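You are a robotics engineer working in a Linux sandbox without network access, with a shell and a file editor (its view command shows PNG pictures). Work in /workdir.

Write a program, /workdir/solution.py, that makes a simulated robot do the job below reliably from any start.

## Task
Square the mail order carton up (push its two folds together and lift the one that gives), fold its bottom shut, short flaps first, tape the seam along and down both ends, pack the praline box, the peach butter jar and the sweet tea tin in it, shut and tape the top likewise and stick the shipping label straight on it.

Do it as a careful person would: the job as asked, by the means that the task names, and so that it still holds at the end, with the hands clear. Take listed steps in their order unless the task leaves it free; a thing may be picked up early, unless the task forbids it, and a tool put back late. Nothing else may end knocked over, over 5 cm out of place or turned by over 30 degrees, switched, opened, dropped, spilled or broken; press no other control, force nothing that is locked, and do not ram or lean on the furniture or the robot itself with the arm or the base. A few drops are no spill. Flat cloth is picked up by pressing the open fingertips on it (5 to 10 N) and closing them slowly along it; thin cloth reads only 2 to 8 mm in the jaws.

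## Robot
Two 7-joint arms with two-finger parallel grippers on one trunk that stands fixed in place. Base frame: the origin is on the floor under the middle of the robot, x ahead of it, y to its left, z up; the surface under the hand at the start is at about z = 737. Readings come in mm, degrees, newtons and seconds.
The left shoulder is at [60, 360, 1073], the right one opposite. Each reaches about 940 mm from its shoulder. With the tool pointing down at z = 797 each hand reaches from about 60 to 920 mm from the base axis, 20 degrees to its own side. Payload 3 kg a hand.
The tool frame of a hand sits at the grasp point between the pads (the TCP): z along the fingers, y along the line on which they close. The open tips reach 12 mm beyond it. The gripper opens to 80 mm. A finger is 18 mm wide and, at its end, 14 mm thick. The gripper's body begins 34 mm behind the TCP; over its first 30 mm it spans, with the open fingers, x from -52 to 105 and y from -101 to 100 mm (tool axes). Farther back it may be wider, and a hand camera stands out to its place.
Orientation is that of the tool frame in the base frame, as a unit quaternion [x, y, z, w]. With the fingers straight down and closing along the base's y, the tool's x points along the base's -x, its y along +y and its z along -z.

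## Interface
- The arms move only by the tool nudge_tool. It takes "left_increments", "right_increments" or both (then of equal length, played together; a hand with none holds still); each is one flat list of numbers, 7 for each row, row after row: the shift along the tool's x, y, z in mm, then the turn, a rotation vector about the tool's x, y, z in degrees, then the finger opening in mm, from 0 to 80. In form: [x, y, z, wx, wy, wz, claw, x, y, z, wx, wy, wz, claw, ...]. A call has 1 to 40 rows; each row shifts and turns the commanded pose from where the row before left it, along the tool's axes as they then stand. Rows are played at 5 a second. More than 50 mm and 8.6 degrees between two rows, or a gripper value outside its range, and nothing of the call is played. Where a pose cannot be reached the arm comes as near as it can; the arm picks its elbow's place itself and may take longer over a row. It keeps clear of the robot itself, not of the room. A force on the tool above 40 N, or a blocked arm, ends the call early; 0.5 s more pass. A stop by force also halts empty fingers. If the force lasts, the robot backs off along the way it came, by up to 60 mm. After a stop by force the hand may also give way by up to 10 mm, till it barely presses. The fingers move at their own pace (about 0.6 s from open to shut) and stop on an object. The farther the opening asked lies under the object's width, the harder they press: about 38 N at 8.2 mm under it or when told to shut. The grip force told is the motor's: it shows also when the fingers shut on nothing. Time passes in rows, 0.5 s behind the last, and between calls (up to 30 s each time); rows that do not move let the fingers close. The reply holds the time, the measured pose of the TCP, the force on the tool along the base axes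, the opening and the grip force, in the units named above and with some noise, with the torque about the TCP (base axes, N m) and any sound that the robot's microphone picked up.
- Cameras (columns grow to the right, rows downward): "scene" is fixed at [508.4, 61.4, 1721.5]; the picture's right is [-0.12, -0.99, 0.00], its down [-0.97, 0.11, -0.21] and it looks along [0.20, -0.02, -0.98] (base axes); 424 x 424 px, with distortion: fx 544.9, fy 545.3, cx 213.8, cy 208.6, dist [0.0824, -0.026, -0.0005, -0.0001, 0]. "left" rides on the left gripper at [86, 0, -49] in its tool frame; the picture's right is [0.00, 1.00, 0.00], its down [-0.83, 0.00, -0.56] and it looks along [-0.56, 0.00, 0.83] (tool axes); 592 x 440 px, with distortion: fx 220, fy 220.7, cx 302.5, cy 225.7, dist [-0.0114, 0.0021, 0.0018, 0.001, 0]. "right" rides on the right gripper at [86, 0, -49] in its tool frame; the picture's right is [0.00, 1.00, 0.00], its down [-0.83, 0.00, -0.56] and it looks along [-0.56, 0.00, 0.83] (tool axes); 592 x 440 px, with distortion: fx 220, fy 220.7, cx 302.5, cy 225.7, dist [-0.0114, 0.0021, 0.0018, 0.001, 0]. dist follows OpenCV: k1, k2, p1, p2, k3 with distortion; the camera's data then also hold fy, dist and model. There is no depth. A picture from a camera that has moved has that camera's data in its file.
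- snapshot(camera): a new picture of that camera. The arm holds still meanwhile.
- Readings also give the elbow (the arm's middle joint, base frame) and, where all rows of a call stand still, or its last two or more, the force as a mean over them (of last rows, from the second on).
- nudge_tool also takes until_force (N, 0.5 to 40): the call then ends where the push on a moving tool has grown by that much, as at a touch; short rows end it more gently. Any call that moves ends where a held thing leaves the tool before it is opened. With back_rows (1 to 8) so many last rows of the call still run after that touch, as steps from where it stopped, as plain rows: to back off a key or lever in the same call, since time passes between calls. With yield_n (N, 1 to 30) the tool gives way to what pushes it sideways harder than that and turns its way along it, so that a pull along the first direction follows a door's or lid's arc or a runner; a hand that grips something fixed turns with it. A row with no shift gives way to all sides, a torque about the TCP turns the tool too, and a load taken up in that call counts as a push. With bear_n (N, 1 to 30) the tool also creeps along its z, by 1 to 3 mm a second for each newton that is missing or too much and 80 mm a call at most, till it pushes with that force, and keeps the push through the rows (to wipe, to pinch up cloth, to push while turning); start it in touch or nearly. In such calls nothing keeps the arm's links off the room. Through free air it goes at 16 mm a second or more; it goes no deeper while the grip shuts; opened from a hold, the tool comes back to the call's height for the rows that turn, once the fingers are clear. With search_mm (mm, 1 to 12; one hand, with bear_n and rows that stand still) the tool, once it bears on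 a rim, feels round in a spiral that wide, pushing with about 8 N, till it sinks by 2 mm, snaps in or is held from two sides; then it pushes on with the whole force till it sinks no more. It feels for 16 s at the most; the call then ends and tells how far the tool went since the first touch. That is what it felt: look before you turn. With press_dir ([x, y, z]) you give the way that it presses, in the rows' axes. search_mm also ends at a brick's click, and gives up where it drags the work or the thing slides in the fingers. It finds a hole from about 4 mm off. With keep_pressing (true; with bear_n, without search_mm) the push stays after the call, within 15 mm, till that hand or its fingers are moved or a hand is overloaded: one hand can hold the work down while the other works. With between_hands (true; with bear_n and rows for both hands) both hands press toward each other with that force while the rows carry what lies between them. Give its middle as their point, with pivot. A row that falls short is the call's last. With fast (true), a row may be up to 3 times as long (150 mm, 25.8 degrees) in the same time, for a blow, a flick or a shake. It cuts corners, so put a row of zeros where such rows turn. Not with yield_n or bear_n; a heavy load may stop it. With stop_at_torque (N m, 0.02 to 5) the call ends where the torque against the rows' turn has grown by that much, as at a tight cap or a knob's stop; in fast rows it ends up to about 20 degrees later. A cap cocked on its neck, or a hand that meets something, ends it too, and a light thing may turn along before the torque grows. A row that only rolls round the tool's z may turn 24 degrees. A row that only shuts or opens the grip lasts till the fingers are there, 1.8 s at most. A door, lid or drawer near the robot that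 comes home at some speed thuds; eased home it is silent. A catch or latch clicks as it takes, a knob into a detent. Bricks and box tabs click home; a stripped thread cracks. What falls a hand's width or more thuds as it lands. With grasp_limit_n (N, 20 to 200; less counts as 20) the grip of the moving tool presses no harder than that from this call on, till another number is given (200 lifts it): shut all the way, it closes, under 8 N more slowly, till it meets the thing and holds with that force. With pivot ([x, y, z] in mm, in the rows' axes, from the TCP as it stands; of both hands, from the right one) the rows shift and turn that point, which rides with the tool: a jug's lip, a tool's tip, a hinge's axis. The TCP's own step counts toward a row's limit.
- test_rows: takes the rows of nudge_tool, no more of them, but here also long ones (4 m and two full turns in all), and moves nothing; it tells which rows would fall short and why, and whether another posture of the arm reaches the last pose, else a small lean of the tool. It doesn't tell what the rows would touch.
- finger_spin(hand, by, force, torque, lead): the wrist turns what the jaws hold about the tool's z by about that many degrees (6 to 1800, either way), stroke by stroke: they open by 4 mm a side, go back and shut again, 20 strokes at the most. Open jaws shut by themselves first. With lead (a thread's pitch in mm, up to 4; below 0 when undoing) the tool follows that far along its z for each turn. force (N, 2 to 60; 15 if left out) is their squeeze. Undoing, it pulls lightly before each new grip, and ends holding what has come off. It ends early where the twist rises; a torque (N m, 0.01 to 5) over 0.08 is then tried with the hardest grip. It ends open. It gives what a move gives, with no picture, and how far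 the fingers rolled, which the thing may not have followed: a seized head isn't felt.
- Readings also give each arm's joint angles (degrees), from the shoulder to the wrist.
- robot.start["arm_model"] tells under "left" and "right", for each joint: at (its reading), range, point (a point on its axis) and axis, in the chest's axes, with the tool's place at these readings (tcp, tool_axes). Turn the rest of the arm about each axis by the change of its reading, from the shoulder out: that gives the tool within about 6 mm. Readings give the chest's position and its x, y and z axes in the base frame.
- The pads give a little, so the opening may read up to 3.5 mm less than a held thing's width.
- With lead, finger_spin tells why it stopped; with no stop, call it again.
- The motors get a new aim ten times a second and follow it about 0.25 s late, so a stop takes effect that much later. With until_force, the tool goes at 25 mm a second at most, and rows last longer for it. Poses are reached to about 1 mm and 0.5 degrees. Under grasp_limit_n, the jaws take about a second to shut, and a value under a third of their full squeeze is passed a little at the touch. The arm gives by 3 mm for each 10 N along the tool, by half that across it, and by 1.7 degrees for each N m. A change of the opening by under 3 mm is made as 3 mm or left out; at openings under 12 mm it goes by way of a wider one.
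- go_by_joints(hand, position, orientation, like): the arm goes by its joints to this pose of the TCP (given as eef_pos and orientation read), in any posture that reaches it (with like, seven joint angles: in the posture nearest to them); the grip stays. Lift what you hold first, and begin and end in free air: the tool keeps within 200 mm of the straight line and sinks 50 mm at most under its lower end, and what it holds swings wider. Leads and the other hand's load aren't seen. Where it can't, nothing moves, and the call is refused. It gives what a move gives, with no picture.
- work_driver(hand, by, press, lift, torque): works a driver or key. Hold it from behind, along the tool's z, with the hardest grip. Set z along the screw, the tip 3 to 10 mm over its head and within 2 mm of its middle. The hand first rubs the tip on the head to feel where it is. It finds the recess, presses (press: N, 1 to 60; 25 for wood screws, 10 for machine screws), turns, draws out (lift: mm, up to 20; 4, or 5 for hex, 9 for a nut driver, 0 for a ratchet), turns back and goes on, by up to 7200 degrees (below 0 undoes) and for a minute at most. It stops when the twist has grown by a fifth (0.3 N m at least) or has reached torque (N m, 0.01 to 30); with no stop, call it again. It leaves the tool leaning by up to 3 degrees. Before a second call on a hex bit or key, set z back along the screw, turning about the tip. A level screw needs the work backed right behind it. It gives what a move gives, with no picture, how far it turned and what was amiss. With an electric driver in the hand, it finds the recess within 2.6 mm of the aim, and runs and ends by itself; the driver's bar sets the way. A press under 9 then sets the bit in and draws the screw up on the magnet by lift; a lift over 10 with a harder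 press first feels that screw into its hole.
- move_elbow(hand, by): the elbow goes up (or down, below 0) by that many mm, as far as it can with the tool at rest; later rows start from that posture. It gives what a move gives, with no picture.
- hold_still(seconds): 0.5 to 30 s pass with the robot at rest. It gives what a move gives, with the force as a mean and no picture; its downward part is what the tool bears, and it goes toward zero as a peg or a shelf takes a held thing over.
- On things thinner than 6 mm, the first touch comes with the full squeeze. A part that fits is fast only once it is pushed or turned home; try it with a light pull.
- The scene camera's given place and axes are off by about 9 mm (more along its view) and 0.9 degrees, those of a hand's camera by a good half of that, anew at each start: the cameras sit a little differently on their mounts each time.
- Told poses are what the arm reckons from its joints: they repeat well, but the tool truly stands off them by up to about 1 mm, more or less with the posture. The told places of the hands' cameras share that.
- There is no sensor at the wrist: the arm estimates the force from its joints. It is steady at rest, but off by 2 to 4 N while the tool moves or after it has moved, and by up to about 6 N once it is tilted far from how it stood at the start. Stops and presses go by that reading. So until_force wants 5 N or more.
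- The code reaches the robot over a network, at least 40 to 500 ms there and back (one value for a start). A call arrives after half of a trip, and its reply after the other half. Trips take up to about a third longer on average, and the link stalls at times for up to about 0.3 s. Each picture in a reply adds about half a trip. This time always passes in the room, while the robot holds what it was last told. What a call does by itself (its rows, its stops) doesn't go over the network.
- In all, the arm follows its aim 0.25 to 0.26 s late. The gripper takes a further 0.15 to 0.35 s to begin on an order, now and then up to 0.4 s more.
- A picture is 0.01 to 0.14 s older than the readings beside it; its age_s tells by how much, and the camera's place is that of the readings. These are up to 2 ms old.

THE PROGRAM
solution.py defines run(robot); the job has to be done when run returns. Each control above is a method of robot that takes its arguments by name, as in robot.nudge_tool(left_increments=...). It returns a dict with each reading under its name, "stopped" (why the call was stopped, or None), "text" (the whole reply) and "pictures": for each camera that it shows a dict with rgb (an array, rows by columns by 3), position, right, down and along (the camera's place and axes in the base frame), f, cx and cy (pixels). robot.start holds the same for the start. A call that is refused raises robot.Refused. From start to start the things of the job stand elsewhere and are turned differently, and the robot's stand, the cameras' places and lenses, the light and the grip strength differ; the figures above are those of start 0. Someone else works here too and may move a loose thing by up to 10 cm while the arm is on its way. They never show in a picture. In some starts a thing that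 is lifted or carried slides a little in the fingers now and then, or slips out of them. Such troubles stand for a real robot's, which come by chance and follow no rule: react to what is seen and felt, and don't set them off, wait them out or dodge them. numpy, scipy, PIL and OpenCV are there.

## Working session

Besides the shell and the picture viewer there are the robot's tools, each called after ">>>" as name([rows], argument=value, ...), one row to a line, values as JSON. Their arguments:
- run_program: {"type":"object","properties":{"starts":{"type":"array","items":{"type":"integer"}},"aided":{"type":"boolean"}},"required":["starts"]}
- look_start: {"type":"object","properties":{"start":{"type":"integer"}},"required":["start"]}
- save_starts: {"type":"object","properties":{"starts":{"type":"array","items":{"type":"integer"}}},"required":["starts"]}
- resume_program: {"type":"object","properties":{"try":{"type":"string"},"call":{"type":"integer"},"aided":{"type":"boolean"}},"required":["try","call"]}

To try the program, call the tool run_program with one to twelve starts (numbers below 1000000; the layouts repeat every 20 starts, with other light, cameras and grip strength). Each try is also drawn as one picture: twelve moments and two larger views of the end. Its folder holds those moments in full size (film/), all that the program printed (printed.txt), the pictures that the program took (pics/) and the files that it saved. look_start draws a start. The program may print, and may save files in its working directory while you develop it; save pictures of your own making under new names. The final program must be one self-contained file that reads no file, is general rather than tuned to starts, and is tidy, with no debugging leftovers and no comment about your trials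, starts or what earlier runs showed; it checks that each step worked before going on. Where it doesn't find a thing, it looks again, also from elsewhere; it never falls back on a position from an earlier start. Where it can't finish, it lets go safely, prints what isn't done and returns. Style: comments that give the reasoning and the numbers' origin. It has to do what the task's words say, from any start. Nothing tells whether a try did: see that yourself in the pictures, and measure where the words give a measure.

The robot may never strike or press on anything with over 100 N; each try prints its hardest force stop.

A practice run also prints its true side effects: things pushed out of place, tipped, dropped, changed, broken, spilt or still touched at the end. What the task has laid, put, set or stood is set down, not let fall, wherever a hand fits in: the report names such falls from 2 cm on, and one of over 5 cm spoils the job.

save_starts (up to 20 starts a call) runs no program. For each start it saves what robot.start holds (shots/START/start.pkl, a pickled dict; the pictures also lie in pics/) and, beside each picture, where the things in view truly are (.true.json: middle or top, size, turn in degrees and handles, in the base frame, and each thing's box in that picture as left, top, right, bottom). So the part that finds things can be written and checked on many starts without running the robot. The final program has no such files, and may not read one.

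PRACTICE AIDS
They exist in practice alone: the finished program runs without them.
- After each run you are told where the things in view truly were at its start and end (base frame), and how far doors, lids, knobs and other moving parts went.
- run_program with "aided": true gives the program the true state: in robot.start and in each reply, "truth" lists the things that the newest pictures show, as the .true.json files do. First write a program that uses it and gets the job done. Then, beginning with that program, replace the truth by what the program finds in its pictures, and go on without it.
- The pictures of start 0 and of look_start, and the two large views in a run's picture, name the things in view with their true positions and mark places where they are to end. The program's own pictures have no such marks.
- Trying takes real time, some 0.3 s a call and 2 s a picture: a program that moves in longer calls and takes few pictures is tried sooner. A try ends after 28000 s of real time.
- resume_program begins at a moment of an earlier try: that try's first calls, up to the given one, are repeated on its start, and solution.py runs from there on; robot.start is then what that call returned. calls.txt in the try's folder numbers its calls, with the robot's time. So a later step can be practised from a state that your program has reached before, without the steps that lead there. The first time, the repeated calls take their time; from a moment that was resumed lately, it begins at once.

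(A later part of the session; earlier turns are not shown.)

```bash
cd /workdir; wc -l prog/*.py; cat prog/10_geometry.py prog/20_arms.py
```

```text
  146 prog/10_geometry.py
  186 prog/20_arms.py
  284 prog/30_vision.py
  259 prog/35_things.py
  839 prog/40_job.py
   47 prog/90_run.py
  129 prog/dev.py
 1890 total
import functools
import itertools
import re
from collections import namedtuple

import cv2
import numpy as np
from scipy.optimize import least_squares, minimize
from scipy.spatial.transform import Rotation

# ======================================================================================
# Geometry (mm, degrees, newtons; base frame unless said otherwise)
# ======================================================================================

LEFT, RIGHT = 1, -1                     # a hand is named by the sign of its side
BOTH = (LEFT, RIGHT)
NAME = {LEFT: "left", RIGHT: "right"}
UP = np.array([0.0, 0.0, 1.0])


class Trouble(Exception):
    """A step did not work out; the text says what is amiss."""


class Slipped(Trouble):
    """A held thing has left the fingers."""


def cos(degrees):
    return np.cos(np.radians(degrees))


def sin(degrees):
    return np.sin(np.radians(degrees))


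def unit(v):
    return np.asarray(v, float) / np.linalg.norm(v, axis=-1, keepdims=True)


def wrap(angle, period=360):
    """The equivalent angle nearest to zero."""
    return (angle + period / 2) % period - period / 2


def heading(yaw):
    return np.array([cos(yaw), sin(yaw), 0.0])


def turn(axis, degrees):
    return Rotation.from_rotvec(unit(axis) * degrees, degrees=True).as_matrix()


def axes(z, x):
    """The tool orientation with the fingers along z and the camera on the side of x."""
    z = unit(z)
    x = unit(x - z * (x @ z))
    return np.column_stack([x, np.cross(z, x), z])


def steps(start, end, most):
    """Even steps from start to end, both included, none longer than most."""
    return np.linspace(start, end, int(np.ceil(abs(end - start) / most)) + 1)


class Pose(namedtuple("Pose", "p R opening", defaults=[None])):
    """A TCP position and orientation, with the finger opening (None leaves it as it is)."""

    def moved(self, shift):
        return self._replace(p=self.p + shift)

    def raised(self, height):
        return self.moved(height * UP)

    def backed(self, distance):
        return self.moved(-distance * self.R[:, 2])

    def opened(self, opening):
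        return self._replace(opening=opening)

    def turn_to(self, other):
        return Rotation.from_matrix(self.R.T @ other.R).as_rotvec(degrees=True)

    def toward(self, other, fraction):
        turned = Rotation.from_rotvec(fraction * self.turn_to(other), degrees=True).as_matrix()
        return Pose(self.p + fraction * (other.p - self.p), self.R @ turned, self.opening if other.opening is None else other.opening)


class Place:
    """A level frame on the table. Calling it turns local coordinates into a base point."""

    def __init__(self, origin, yaw):
        self.origin, self.yaw = np.array(origin, float), float(yaw)
        self.ex, self.ey = heading(yaw), heading(yaw + 90)
        self.R = np.column_stack([self.ex, self.ey, UP])

    def __call__(self, x, y, z):
        return self.origin + self.R @ [x, y, z]

    def local(self, points):
        return (points - self.origin) @ self.R

    def shifted(self, x, y, yaw=0):
        return Place(self(x, y, 0), self.yaw + yaw)

    def toward(self, other, fraction):
        return Place(self.origin + fraction * (other.origin - self.origin), self.yaw + fraction * (other.yaw - self.yaw))

    def pose(self, local):
        return Pose(self(*local.p), self.R @ local.R, local.opening)


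class Block(namedtuple("Block", "centre R half")):
    """A cuboid: an obstacle for the hands and for the line of sight."""

    def posed(self, origin, R):
        return Block(origin + R @ self.centre, R @ self.R, self.half)

    def gap(self, points):
        """The least distance of the points from the block; negative if one is inside."""
        beyond = abs((points - self.centre) @ self.R) - self.half
        return (np.linalg.norm(np.maximum(beyond, 0), axis=-1) + np.minimum(beyond.max(-1), 0)).min(-1)

    def hides(self, points, eye):
        start, ray = (points - self.centre) @ self.R, (eye - points) @ self.R + 1e-9
        a, b = ((s * (self.half - 0.3) - start) / ray for s in BOTH)    # its own edges stay visible
        return np.maximum(np.minimum(a, b).max(-1), 0) < np.maximum(a, b).min(-1)

    def edges(self):
        corners = np.array(list(itertools.product(BOTH, repeat=3)))
        return [self.centre + np.array(pair) * self.half @ self.R.T
                for pair in itertools.combinations(corners, 2) if np.sum(pair[0] != pair[1]) == 1]

    def skin(self):
        """Points on its surface, about 12 mm apart."""
        grid = np.array(list(itertools.product(*(steps(-1, 1, 12 / h) for h in self.half))))
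        return self.centre + grid[abs(grid).max(1) == 1] * self.half @ self.R.T


def clearance(points, solids):
    return min(solid.gap(points) for solid in solids)


def block(xs, ys, zs):
    low, high = np.sort(np.array([xs, ys, zs], float)).T
    return Block((low + high) / 2, np.eye(3), (high - low) / 2)


# ======================================================================================
# The arms
# ======================================================================================

SHOULDER = np.array([60, 360, 1073])    # the left one
TIP = 12                                # the fingertips reach this far beyond the TCP
FINGER_HALF = 8.75                      # half a finger's width at its tip
CAMERA = np.array([86.0, 0.0, -49.0])   # a hand camera's place in its tool frame ...
CAMERA_SLANT = 34.2                     # ... and the angle between its view and the fingers

# The hand's body in the tool frame: palm, its wider back, wrist, plug, camera and its bracket.
HAND_BODY = np.vstack([part.skin() for part in (
    block((-21, 21), (-101, 101), (-34, -55)), block((-31, 31), (-101, 101), (-55, -110)),
    block((-48, 48), (-48, 48), (-110, -200)), block((-52, -28), (-18, 18), (-48, -88)),
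    block((72, 108), (-20, 20), (-44, -80)), block((28, 72), (-15, 15), (-60, -100)))])


@functools.cache
def finger_points(opening):
    """Points in the two fingers, which thicken from their tips to the palm, in the tool frame."""
    return np.array([(x * (FINGER_HALF + back / 26), side * (opening / 2 + y * (14 + 0.26 * back)), TIP - back)
                     for back in range(47) for side in BOTH for x in steps(-1, 1, 0.5) for y in steps(0, 1, 0.25)])


def hand_points(pose):
    return pose.p + np.vstack([HAND_BODY, finger_points(pose.opening)]) @ pose.R.T


def reach_left(hand, pose):
    """How far the arm is from being stretched. By the arm model the wrist's centre lies 210 mm
    behind the TCP and 88 mm off the tool's axis, and 719 mm from the shoulder at most."""
    arm, z = pose.backed(210).p - SHOULDER * [1, hand, 1], pose.R[:, 2]
    return 719 - np.linalg.norm(arm - 88 * unit(arm - z * (arm @ z)))


def tip_at(point, R, opening=0, edge=0):
    """The pose that brings the fingertips to a point: their middle (edge 0), their edge on the
    camera's side (1) or their other edge (-1)."""
    return Pose(point - R @ [edge * FINGER_HALF, 0, TIP], R, opening)


def leaning(place, hand, lean, pitch=0, camera=1):
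    """Fingers down, the wrist leaning to the hand's own side (lean) and toward the robot
    (pitch); the camera is on the outer side (1) or on the inner one (-1)."""
    side = hand * place.ey
    return turn(place.ey, -pitch) @ axes(-UP * cos(lean) - side * sin(lean), camera * side)


def viewpoint(hand, target, azimuth, slant, distance):
    """The pose from which the hand's camera looks at the target. The azimuth of the camera runs
    from straight ahead (0) over the hand's own side to the robot (180); slant is off vertical."""
    out, tilt = heading(hand * azimuth), slant - CAMERA_SLANT
    R = axes(-UP * cos(tilt) - out * sin(tilt), out)
    return Pose(target + distance * (UP * cos(slant) + out * sin(slant)) - R @ CAMERA, R, 80)


class Arms:
    """Moves the hands through absolute poses, and keeps the newest readings."""

    def __init__(self, robot):
        self.robot, self.reply = robot, robot.start
        self.aim = {hand: self.pose(hand).opened(80) for hand in BOTH}     # the commanded poses
        self.mounts = {hand: np.zeros(6) for hand in BOTH}
        self.held = {}                  # the width of what each hand holds
        self.heard = ""

    def read(self, hand, reading):
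        return np.array(self.reply[f"{NAME[hand]}_{reading}"], float)

    def pose(self, hand):
        return Pose(self.read(hand, "eef_pos"), Rotation.from_quat(self.read(hand, "orientation")).as_matrix(),
                    float(self.read(hand, "grip_width")))

    def lag(self, hand):
        """How far a hand is pushed off its aim: about 1 mm for 1.8 N, and far steadier than the
        force reading."""
        return self.pose(hand).p - self.aim[hand].p

    def call(self, control, **arguments):
        self.reply = getattr(self.robot, control)(**arguments)
        self.heard += str(self.reply.get("heard") or "")
        for hand, width in list(self.held.items()):
            lost = f"({NAME[hand]} hand): the held thing left" in str(self.reply["stopped"])
            if lost or self.pose(hand).opening < width / 3 - 0.5:
                del self.held[hand]
                self.resync()
                raise Slipped(f"it has slipped out of the {NAME[hand]} hand")

    def resync(self, hands=BOTH):
        """Count further moves from where the hands really are."""
        self.aim = self.aim | {hand: self.pose(hand).opened(self.aim[hand].opening) for hand in hands}

    def waypoints(self, paths, step, spin):
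        """Cut the hands' paths into rows of at most step mm and spin degrees, played in step."""
        paths = {hand: [path] if isinstance(path, Pose) else path for hand, path in paths.items()}
        ways = {hand: [self.aim[hand]] for hand in paths}
        for i in range(max(map(len, paths.values()))):
            legs = {hand: (ways[hand][-1], path[min(i, len(path) - 1)]) for hand, path in paths.items()}
            n = int(max(max(np.linalg.norm(b.p - a.p) / step, np.linalg.norm(a.turn_to(b)) / spin) for a, b in legs.values()) - 1e-6) + 1
            for hand, (a, b) in legs.items():
                ways[hand] += [a.toward(b, (k + 1) / n) for k in range(n)]
        return {hand: way[1:] for hand, way in ways.items()}

    def rows(self, ways):
        return {f"{NAME[hand]}_increments": [float(v) for a, b in itertools.pairwise([self.aim[hand]] + way)
                                             for v in (*((b.p - a.p) @ a.R), *a.turn_to(b), b.opening)]
                for hand, way in ways.items()}

    def move(self, paths, step=40, spin=8, **options):
        """Lead each hand through its pose or list of poses, by at most step mm and spin degrees
        a row (0.2 s). With until_force, tell whether something was touched."""
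        ways, self.heard = self.waypoints(paths, step, spin), ""
        while left_over := max(map(len, ways.values())):
            played = min(left_over, 40)
            rows = self.rows({hand: way[:played] for hand, way in ways.items()})
            aim = self.aim = self.aim | {hand: way[played - 1] for hand, way in ways.items()}
            self.call("nudge_tool", **rows, **options)
            if stopped := self.reply["stopped"]:
                self.resync()                   # a stop drops the commands of both hands
                if "left the tool" not in stopped:
                    if "until_force" in options:
                        return True
                    raise Trouble(stopped)
                # Shut fingers that come off a flap count as having lost it; the move goes on.
                played = max(0, int(re.search(r"\d+", stopped)[0]) - 2)
                ways = {hand: [aim[hand]] * left_over for hand in BOTH} | ways
            for hand in ways:
                if any(key.startswith(f"{NAME[hand]} hand out of reach") for key in self.reply):
                    self.resync([hand])
                    raise Trouble(f"the {NAME[hand]} hand cannot get there")
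            ways = {hand: way[played:] for hand, way in ways.items()}
        return False

    def reaches(self, hand, path):
        answer = self.robot.test_rows(**self.rows(self.waypoints({hand: path}, 1000, 90)))
        return not any("fall short" in key for key in answer)

    def grip(self, hand, force, least, most):
        """Shut the fingers; tells whether they stop on something of the expected width."""
        self.move({hand: [self.aim[hand].opened(0)] * 3}, grasp_limit_n=force)
        if least < self.pose(hand).opening < most:
            self.held[hand] = self.pose(hand).opening
        return hand in self.held

    def release(self, hand, opening):
        self.held.pop(hand, None)
        self.move({hand: [self.aim[hand].opened(opening)] * 3})

    def press(self, hand, touching, depth):
        """Bear down on what lies about at this pose, so that the arm gives by depth."""
        self.move({hand: touching.raised(-depth / 2)}, 3)
        self.move({hand: self.aim[hand].raised(self.lag(hand)[2] - depth)}, 3)

    def wait(self, seconds):
        self.call("hold_still", seconds=seconds)

    def settle(self, hands):
        """Let free hands come to rest, so that pictures are sharp and aims are true."""
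        self.wait(0.5)
        self.resync(hands)

    def mend_posture(self, hand):
        """The elbow wanders off over many moves until joints meet their limits; bring it back."""
        joints = self.read(hand, "joint angles")
        if abs(joints[2] - 5) > 25:
            aim, like = self.aim[hand], [10, 20, 5, 100, -10, 60, joints[6]]
            try:
                self.call("go_by_joints", hand=NAME[hand], position=aim.p.tolist(), like=[float(q) for q in like],
                          orientation=Rotation.from_matrix(aim.R).as_quat().tolist())
            except self.robot.Refused:
                pass

    def picture(self, hand):
        picture = self.robot.snapshot(camera=NAME[hand])["pictures"][NAME[hand]]
        return View(picture, hand, self.pose(hand), self.mounts[hand])

    def look(self, paths):
        """Bring free hands to their viewpoints and take a picture with each."""
        if any(paths.values()):
            self.move(paths, 48, 8.4)
            for hand in paths:
                self.mend_posture(hand)
        self.settle(paths)
        return [self.picture(hand) for hand in paths]
```

```bash
cd /workdir; sed -n 1,420p prog/40_job.py
```

```text
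# ======================================================================================
# The job
# ======================================================================================

TABLE_HEIGHT = 737                      # as told; the survey measures it
TABLE_CELLS = np.arange(0, 1500, 4.0), np.arange(-1500, 1500, 4.0)
ROLLER = np.array([142.3, -50.8, 29.0])     # the gun's roller, in the middle of the tape

# The gun is held at the front end of its handle, near its centre of mass, or it would droop.
GUN_GRIP = Pose(np.array([-33.0, -17.0, 23.0]), axes(-UP * cos(15) + heading(0) * sin(15), heading(180)), 44)


def gun_at(place, x, z, dip):
    """The right hand's pose with the roller's axle at (x, z) over the place's x axis. The gun
    stands upright; its nose points away from the robot, dipped by that angle."""
    nose = place.ex * cos(dip) - UP * sin(dip)
    R = np.column_stack([nose, np.cross(-place.ey, nose), -place.ey])
    return Pose(place(x, 0, z) - R @ (ROLLER - GUN_GRIP.p), R @ GUN_GRIP.R)


class Job:
    def __init__(self, robot):
        self.arms = Arms(robot)
        self.move = self.arms.move
        self.praline, self.jar, self.tin = self.goods = praline_box(), butter_jar(), tea_tin()
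        self.gun, self.label = tape_gun(), label_on_feeder()
        self.on_table = [self.label, self.gun, *self.goods]
        self.table_z = TABLE_HEIGHT
        self.bare = None                # over TABLE_CELLS: where the survey saw bare table
        self.flat = self.edge = self.spot = self.tube = self.box = None
        self.gun_home = None
        self.taken_from = {}            # for each hand, the pose at which it took what it carries

    # ---------------------------------------------------------------------------------
    # Looking
    # ---------------------------------------------------------------------------------

    def survey(self):
        """Look at the table from five sides, calibrate the cameras and find everything."""
        for shift in (0, 100, -100):
            views = []
            for azimuth, slant, distance in ((180, 25, 430), (205, 52, 340), (140, 35, 300), (45, 38, 290), (90, 15, 320)):
                views += self.arms.look({hand: viewpoint(hand, np.array([665, hand * 240 - 60 + shift, TABLE_HEIGHT + 20]),
                                                         azimuth, slant, distance) for hand in BOTH})
            mounts = calibrate(views, TABLE_HEIGHT)
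            if mounts is None:
                continue
            self.arms.mounts = mounts
            self.table_z = np.mean([thing.shape.find(views, TABLE_HEIGHT + 3, free_height=True)[0].origin[2]
                                    for thing in (self.label, self.gun)])
            self.flat, flat_support = FLAT_CARTON.find(views, self.table_z)
            self.edge, edge_support = TABLE_EDGE.find(views, self.table_z)
            if all([self.spot_thing(thing, views) for thing in self.on_table]) and flat_support > 0.25 and edge_support > 0.4:
                cells = table_grid(*TABLE_CELLS, self.table_z)
                self.bare = sum(view.sample(view.tint(wood), cells) for view in views) > 1.5
                return
        raise Trouble("not everything could be found on the table")

    def spot_thing(self, thing, views, near=None):
        place, support = thing.shape.find(views, self.table_z, near)
        if support > thing.least_support:
            if thing.place is not None and thing in self.goods:     # keep the same one of its like sides ahead
                period = {self.praline: 180, self.tin: 90, self.jar: 1e-3}[thing]
                place = Place(place.origin, thing.place.yaw + wrap(place.yaw - thing.place.yaw, period))
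            thing.place = place
        return support > thing.least_support

    def seek(self, thing):
        """Find a thing that is no longer where it was, from further and further away."""
        hand = LEFT if thing.place.origin[1] > self.spot.origin[1] else RIGHT
        target = np.minimum(thing.place.origin, [700, np.inf, np.inf])
        for distance in (400, 500):
            views = [view for azimuth in (170, 130, 90) for view in self.arms.look({hand: viewpoint(hand, target, azimuth, 30, distance)})]
            if self.spot_thing(thing, views):
                return
        raise Trouble(f"the {thing.name} cannot be found")

    def watching(self, hand, azimuth=105):
        """The pose from which a hand looks at the carton; it is clear of every flap."""
        place, height = (self.box, self.box.hinge - 30) if self.box else (self.spot, 100)
        return viewpoint(hand, place(0, 0, height), azimuth, 42, 360)

    def parked(self, hand):
        return self.watching(hand).moved(hand * 90 * self.spot.ey - 50 * self.spot.ex)

    def see_box(self, expected=None, hands=BOTH, leeway=28):
        """Measure the carton's place and its flaps' angles, which should lie within the leeway
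        of those expected."""
        guess = self.box if expected is None else Carton(self.box, self.box.hinge, expected, self.box.corner)
        views = []
        for azimuth, reach, swing in ((105, 20, leeway), (150, 48, 90)):
            views += self.arms.look({hand: self.watching(hand, azimuth) for hand in hands})
            box, support = guess.fitted(views, reach, swing)
            if support > 0.25:
                self.box = box
                return box
        raise Trouble("the carton cannot be made out")

    def see_tube(self, hands=BOTH):
        """Measure the lying carton's place and how far it is open."""
        views = []
        for azimuth in (135, 100):
            views += self.arms.look({hand: viewpoint(hand, self.tube(-40, -20, 50), azimuth, 48, 380) for hand in hands})
            tube, support = self.tube.fitted(views)
            if support > 0.2:
                self.tube = tube
                return tube
        raise Trouble("the carton cannot be made out")

    def back_off(self):
        """Put back what is carried, let go of the rest and draw both hands out of the way."""
        for hand in (RIGHT, LEFT):
            self.arms.resync()
            origin = self.taken_from.pop(hand, None)
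            if origin and hand in self.arms.held:
                self.move({hand: [self.over(self.arms.aim[hand]), self.over(origin), origin.raised(30)]}, 16, 5)
                self.put_down(hand, origin)
            pose = self.arms.aim[hand]
            self.arms.release(hand, min(80, self.arms.pose(hand).opening + 14))
            if pose.p[2] < self.table_z + 300:
                clear = self.arms.aim[hand].backed(38)
                self.move({hand: [clear, clear.raised(max(0, self.table_z + 320 - clear.p[2]))]}, 16)
        if self.spot:
            self.move({hand: self.parked(hand) for hand in BOTH})

    def recover(self):
        """After a mishap, free the hands and see anew where the things are."""
        self.back_off()
        if self.box:
            self.see_box(leeway=90)
        elif self.tube:
            self.see_tube()
        elif self.spot:
            self.survey()
        if self.gun_home:
            self.seek(self.gun)
        if self.spot:
            self.check_room()

    # ---------------------------------------------------------------------------------
    # Picking things up
    # ---------------------------------------------------------------------------------

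    def obstacles(self, but, for_packing=False):
        """The blocks that the hands must miss: now, or once the carton stands ready for packing."""
        solids = [solid for thing in self.on_table if thing is not but for solid in thing.solids()]
        carton = Carton(self.box or self.spot, UPRIGHT, SPREAD) if for_packing else self.box or self.tube
        if carton:
            points = carton.local(carton.figure().points)
            solids.append(block(*zip(points.min(0), points.max(0))).posed(carton.origin, carton.R))
        return solids

    def grasps(self, good, for_packing):
        """Grasps in a good's own frame. For packing it is held by its very top, since the palm
        is wider than the carton and stays above the rim. The low praline box only gets down to
        the floor when it is held off-centre and hangs at a slant."""
        height = good.size[2]
        if good is self.praline:
            styles = [(-25, 0, 25)] + ([] if for_packing else [(x, d, p) for x in (0, -20, 20, -35, 35) for d in (8, -5) for p in (0, 20, -20)])
        else:
            styles = [(0, 4, 0)] if for_packing else [(0, d, p) for d in (8, 0) for p in (0, 14, -14, 28, -28, 42, -42)]
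        for yaw in range(0, 360, {self.praline: 180, self.tin: 90, self.jar: 30}[good]):
            x = heading(yaw)
            for offset, depth, pitch in styles:
                yield Pose(offset * x + (height - depth) * UP, axes(-UP * cos(pitch) + x * sin(pitch), x), 62)

    @staticmethod
    def ease(hand, pose, solids):
        """The least margin of a pose: clear of the solids, within reach, and with the camera
        inside the last joint's range, 163 degrees either way from pointing outward and back."""
        arm = pose.backed(210).p - SHOULDER * [1, hand, 1]
        camera = wrap(hand * np.degrees(np.arctan2(pose.R[1, 0], pose.R[0, 0]) - np.arctan2(arm[1], arm[0])) - 125)
        margin = min(reach_left(hand, pose), 163 - abs(camera)) / 2
        return min(margin, clearance(hand_points(pose), solids)) if margin > 0 else margin

    def good_grasps(self, good, place, for_packing, margin=1.5):
        """The feasible (hand, grasp) pairs for a good at this place; easy, deep and upright ones first."""
        solids = self.obstacles(good, for_packing)
        rated = [(min(ease, 12) - 4 * grasp.R[2, 2] - 0.3 * grasp.p[2] - 0.05 * np.linalg.norm(grasp.p[:2]), hand, grasp)
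                 for hand in BOTH if hand * self.spot.local(place.origin)[1] > -160 for grasp in self.grasps(good, for_packing)
                 if (ease := self.ease(hand, place.pose(grasp), solids)) > margin]
        return [(hand, grasp) for _, hand, grasp in sorted(rated, key=lambda r: -r[0])]

    def over(self, pose):
        """The pose at travelling height, above the carton's flaps."""
        return pose.raised(max(0, self.table_z + (300 if self.box else 220) - pose.p[2]))

    def take(self, thing, choose, width, squeeze):
        """Grip a thing; choose() gives the hand and the grasp for it where it now is. Someone may
        move it while the hand is on its way, so it is looked at twice on the way down."""
        for _ in range(6):
            hand, grasp = choose()
            pose = thing.place.pose(grasp)
            self.move({hand: [self.over(self.arms.aim[hand]), self.over(pose)]}, 48)
            for height in (120, 35):
                self.move({hand: pose.raised(height)}, 20)
                found = self.spot_thing(thing, self.arms.look({hand: []}), thing.place)
                planned, pose = pose, thing.place.pose(grasp)
                if not found or np.linalg.norm(pose.p - planned.p) > 8:
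                    break
            else:
                if not self.move({hand: [pose.raised(30), pose]}, 5, until_force=10) and self.arms.grip(hand, squeeze, width - 6, width + 6):
                    self.taken_from[hand] = pose.opened(0)
                    return hand, grasp
                self.arms.release(hand, grasp.opening)
            self.move({hand: self.over(planned)}, 25)
            if not self.spot_thing(thing, self.arms.look({hand: []}), thing.place):
                self.seek(thing)
        raise Trouble(f"the {thing.name} cannot be gripped")

    def put_down(self, hand, pose, leeway=np.inf):
        """Lower what the hand holds until it stands, which should be at this pose, and let go."""
        self.move({hand: pose.raised(-1).opened(0)}, 4, until_force=10)
        if self.arms.pose(hand).p[2] > pose.p[2] + leeway:
            raise Trouble("something is in the way")
        self.arms.release(hand, self.arms.held[hand] + 14)
        self.taken_from.pop(hand, None)
        self.move({hand: self.arms.aim[hand].raised(40)}, 10)

    # ---------------------------------------------------------------------------------
    # Making room
    # ---------------------------------------------------------------------------------

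    def make_room(self):
        """Choose where the carton is worked on, and set aside the goods that are in the way.

        The spot is at the table's edge, where both arms reach its far end. The hands need
        165 mm to its left before they are above the feeder, and 250 mm to its right."""
        fixed = np.vstack([solid.skin() for thing in (self.label, self.gun) for solid in thing.solids()])
        room = [block((-200, x), ys, (-500, 500)) for x, ys in ((200, (-110, 110)), (115, (-290, 200)), (-10, (-370, 232)))]

        def drawback(spot):
            return (abs(spot.origin[1] - 0.4 * self.flat.origin[1]) + 3 * abs(spot.yaw - self.edge.yaw)
                    - 5 * min(0, clearance(spot.local(fixed), room)) - 5 * min(0, reach_left(RIGHT, gun_at(spot, 130, 200, 86)) - 22))

        self.spot = min((self.edge.shifted(105, y, yaw) for y in steps(-600, 600, 5) for yaw in (0, -3, -6, -9)), key=drawback)
        self.clear_spot()

    def check_room(self):
        """See whether any goods have been moved, and if so into the hands' way."""
        goods = [good for good in self.goods if good in self.on_table]
        if not goods:
            return
        views = self.arms.look({hand: viewpoint(hand, self.spot(0, hand * 290, 30), 150, 22, 380) for hand in BOTH})
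        for good in goods:
            if not self.spot_thing(good, views, good.place):
                self.seek(good)
            if self.box and self.box.hinge == UPRIGHT and self.box.contains(good.place):
                self.on_table.remove(good)
        self.clear_spot(-4)

    def clear_spot(self, margin=0):
        swept = [(self.spot, (-140, 200), (-130, 135), 0),      # the carton while it is turned
                 (self.spot, (-145, 100), (-292, 200), 48),     # the palms beside it
                 (self.spot, (-66, -18), (-372, 234), 48),      # the cameras
                 (self.gun.place, (-85, 10), (-128, 94), 0)]    # the palm over the gun
        if not self.box:
            swept.append((self.spot, (-140, 115), (-280, 135), 0))      # the carton while it is squared
        for fraction in () if self.tube else steps(0, 1, 0.34):         # the flat carton and the hands on it
            place = self.flat.toward(self.spot.shifted(-17, -70), fraction)
            swept += [(place, (-122, 122), (-172, 172), 0), (place, (-55, 5), (-200, 200), 0), (place, (-130, 80), (-200, 200), 48)]
        zones = [block(xs, ys, (lowest or -100, 500)).posed(place.origin, place.R) for place, xs, ys, lowest in swept]
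        for good in (self.tin, self.jar, self.praline):
            if good in self.on_table and not (self.out_of_the_way(good, good.place, zones, margin)
                                              and self.good_grasps(good, good.place, True, 5 + margin / 2)):
                self.set_aside(good, zones)

    @staticmethod
    def out_of_the_way(good, place, solids, margin):
        return clearance(good.solids(place)[0].skin(), solids) > margin

    def free_places(self, good, zones):
        """Places on bare table from which a good can be packed later, the nearest first."""
        others = self.obstacles(good)
        length, width, _ = good.size / 2 + 12
        places = [Place(self.spot(x, y, 0), good.place.yaw + spun)
                  for x in steps(-65, 160, 15) for y in steps(-600, 600, 15)
                  for spun in (0, 30, -30, 60, -60)]
        for place in sorted(places, key=lambda p: np.linalg.norm(p.origin - good.place.origin) + abs(p.yaw - good.place.yaw)):
            if any(solid.gap(place.origin[None]) < 25 for solid in zones + others):
                continue
            foot = place.origin + patch(-length, length, -width, width, 0) @ place.R.T
            shown = self.bare[TABLE_CELLS[1].searchsorted(foot[:, 1]), TABLE_CELLS[0].searchsorted(foot[:, 0])]
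            under_it = abs(good.place.local(foot))[:, :2] < good.size[:2] / 2 + 15
            if (np.mean(shown | under_it.all(1)) > 0.97 and self.edge.local(foot)[:, 0].min() > 0
                    and self.out_of_the_way(good, place, zones, 5) and self.out_of_the_way(good, place, others, 22)
                    and self.good_grasps(good, place, True, 12)):
                yield place

    def set_aside(self, good, zones):
        goal, solids = None, self.obstacles(good)

        def choose():
            nonlocal goal
            grasps = self.good_grasps(good, good.place, False)
            for goal in self.free_places(good, zones):
                for hand, grasp in grasps:
                    start, end = good.place.pose(grasp), goal.pose(grasp)
                    if self.ease(hand, end, solids) > 2 and self.arms.reaches(hand, [self.over(start), start, end]):
                        return hand, grasp
            raise Trouble(f"there is no room for the {good.name}")

        hand, grasp = self.take(good, choose, 47, 20)
        start, end = good.place.pose(grasp).opened(0), goal.pose(grasp).opened(0)
        way = [Place(good.place.origin + f * (goal.origin - good.place.origin) + 15 * UP, good.place.yaw + f * (goal.yaw - good.place.yaw))
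               for f in steps(0.1, 1, 0.1)]
        free = all(clearance(np.vstack([good.solids(place)[0].skin(), hand_points(place.pose(grasp))]), solids) > 4 for place in way)
        lift = 20 if free else 95
        self.move({hand: [start.raised(lift), end.raised(lift), end.raised(12)]}, 20, 5)
        self.put_down(hand, end)
        good.place = goal
        self.move({hand: end.raised(120).opened(62)})
        if not self.spot_thing(good, self.arms.look({hand: []}), goal):
            self.seek(good)
        self.move({hand: [self.over(self.arms.aim[hand]), self.parked(hand)]})

    # ---------------------------------------------------------------------------------
    # Squaring the carton up
    # ---------------------------------------------------------------------------------

    @staticmethod
    def at_folds(poses, lean=5):
        """Paths for both hands that hold the tube by its folds, from (place, angle, squeeze)."""
        left, right = [], []
        for place, angle, squeeze in poses:
            left.append(tip_at(place(-25, 100 - squeeze, 3.5), leaning(place, LEFT, lean), 24, -1))
            right.append(tip_at(place(-25, squeeze - 100 - 140 * cos(angle), 3 + 140 * sin(angle)),
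                                leaning(place, RIGHT, np.interp(angle, [20, 52], [lean, -10])), 24, -1))
        return {LEFT: left, RIGHT: right}

    def open_carton(self):
        """Draw the flat carton to the table's edge, so that its lower flap sticks out 32 mm and can
        be pinched later. Then push the two folds together and lift the right one, which swings up
        about the end of the long wall that lies on the table.

        Fingers that lean over the carton keep it flat, and the hands clear of its neighbours;
        fingers that lean away from it open it."""
        place, goal = self.flat.shifted(0, 70), self.spot.shifted(-17, 0)
        apart = {hand: path[0] for hand, path in self.at_folds([(place, 2, -10)], -20).items()}
        views = self.arms.look({hand: pose.raised(140) for hand, pose in apart.items()})
        if np.linalg.norm(FLAT_CARTON.find(views, self.table_z, self.flat)[0].origin - self.flat.origin) > 8:
            raise Trouble("the flat carton has been moved")
        self.move({hand: pose.raised(12) for hand, pose in apart.items()}, 16)
        self.arms.settle(BOTH)
        self.move(apart, 5)
        if max(self.arms.lag(hand)[2] for hand in BOTH) > 5:
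            raise Trouble("the fingers do not get down beside the flat carton")
        self.move(self.at_folds([(place, 2, 5)], -20), 4)
        self.move(self.at_folds([(place.toward(goal, f), 2, 5) for f in steps(0, 1, 0.1)], -20), 8)
        self.move(self.at_folds([(goal, 2, -4)], -20), 4)
        self.move(self.at_folds([(goal, 2, -4)]), spin=5)
        self.move(self.at_folds([(goal, 2, 12)]), 3)
        # The arms give about 1 mm for 1.8 N: the squeeze goes from 22 N to 6 N as the tube opens.
        self.move(self.at_folds([(goal, a, np.interp(a, [15, 27, 39, 50], [12, 9, 6, 4])) for a in np.r_[steps(2, 16, 1.2), steps(18, 52, 2.6)]]))
        self.move(self.at_folds([(goal, a, (a - 28) / 6) for a in steps(52, 28, 3.4)]))
        self.move(self.at_folds([(goal, 28, -12)]), 3)
        self.move({hand: self.arms.aim[hand].moved(hand * 10 * goal.ey + 160 * UP) for hand in BOTH})
        self.tube = Tube(goal, 24)
        if self.see_tube().angle < 14:
            self.tube = None
            raise Trouble("the carton did not open")

    def square_carton(self):
        """Hold the lower flap and push the right wall up. Creases spring back by about 45 degrees,
        so the wall is taken well past upright and held there."""
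        self.check_room()
        tube = self.see_tube()
        pinch = Pose(tube(-106, 0, 2), axes(tube.ex, -tube.ey), 26)
        below = leaning(tube, RIGHT, 0)

        def at_wall(angle, away=0):
            if angle < 90:      # under the fold
                return tip_at(tube(0, -103 - away - 140 * cos(angle), 140 * sin(angle) - 14 - away), below, 24, -1)
            return tip_at(tube(0, -100 - 125 * cos(angle) - 3.5 * sin(angle), 3.5 + 125 * sin(angle) - 3.5 * cos(angle)), below, 24, -1)

        start = at_wall(tube.angle, 11)
        self.move({LEFT: [Pose(tube(-190, 100, 150), axes(tube.ex - UP - 0.5 * tube.ey, UP), 26), pinch.backed(38)],
                   RIGHT: [start.raised(200), start.raised(60)]})
        self.move({LEFT: pinch, RIGHT: start}, 10)
        if not self.arms.grip(LEFT, 30, 1.5, 6):
            raise Trouble("the carton's lower flap is not in the fingers")
        angle, furthest = tube.angle - 4, 134
        for _ in range(5):
            self.move({RIGHT: [at_wall(a) for a in steps(angle, furthest, 3.5)]})
            self.arms.wait(8)
            angle = 68
            self.move({RIGHT: [at_wall(a) for a in steps(furthest, angle, 7)] + [at_wall(angle).raised(120)]})
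            self.tube = Tube(tube, 86)
            if self.see_tube([RIGHT]).angle > 86.5:
                return
            furthest = min(furthest + 1 + 0.8 * (90 - self.tube.angle), 152)
            self.move({RIGHT: [at_wall(angle).raised(120)]})
        raise Trouble("the carton does not stay square")

    def stand_carton_up(self):
        """Take the tube by its upper flap, let it swing under the hand and stand it on the spot,
        bottom up, the seam pointing away from the robot."""
        tube, spot = self.tube, self.spot
        self.arms.release(LEFT, 30)
        upper = Pose(tube(-108, -2 * HALF_WIDTH * cos(tube.angle), SKIN + 2 * HALF_WIDTH), axes(tube.ex, tube.ey), 30)
        self.move({LEFT: [self.arms.aim[LEFT].backed(38), upper.backed(42)._replace(R=axes(tube.ex, UP)), upper.backed(42)],
                   RIGHT: self.parked(RIGHT).moved(-60 * spot.ey)})
        self.move({LEFT: upper}, 15)
        if not self.arms.grip(LEFT, 30, 1.5, 6):
            raise Trouble("the carton's upper flap is not in the fingers")
        down = Pose(spot(9, HALF_WIDTH, BOTTOM_UP + 57), axes(-UP, -spot.ex), 0)
        self.move({LEFT: [upper.raised(60).opened(0), down.raised(70)]}, 20, 6)
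        self.arms.wait(1)
        self.move({LEFT: down.raised(5)}, 6)
        self.move({LEFT: down}, 2)
        self.arms.release(LEFT, 20)
        self.move({LEFT: down.raised(80).opened(20)}, 20)
        self.box = Carton(spot, BOTTOM_UP)

    # ---------------------------------------------------------------------------------
    # Folding the flaps
    # ---------------------------------------------------------------------------------
```

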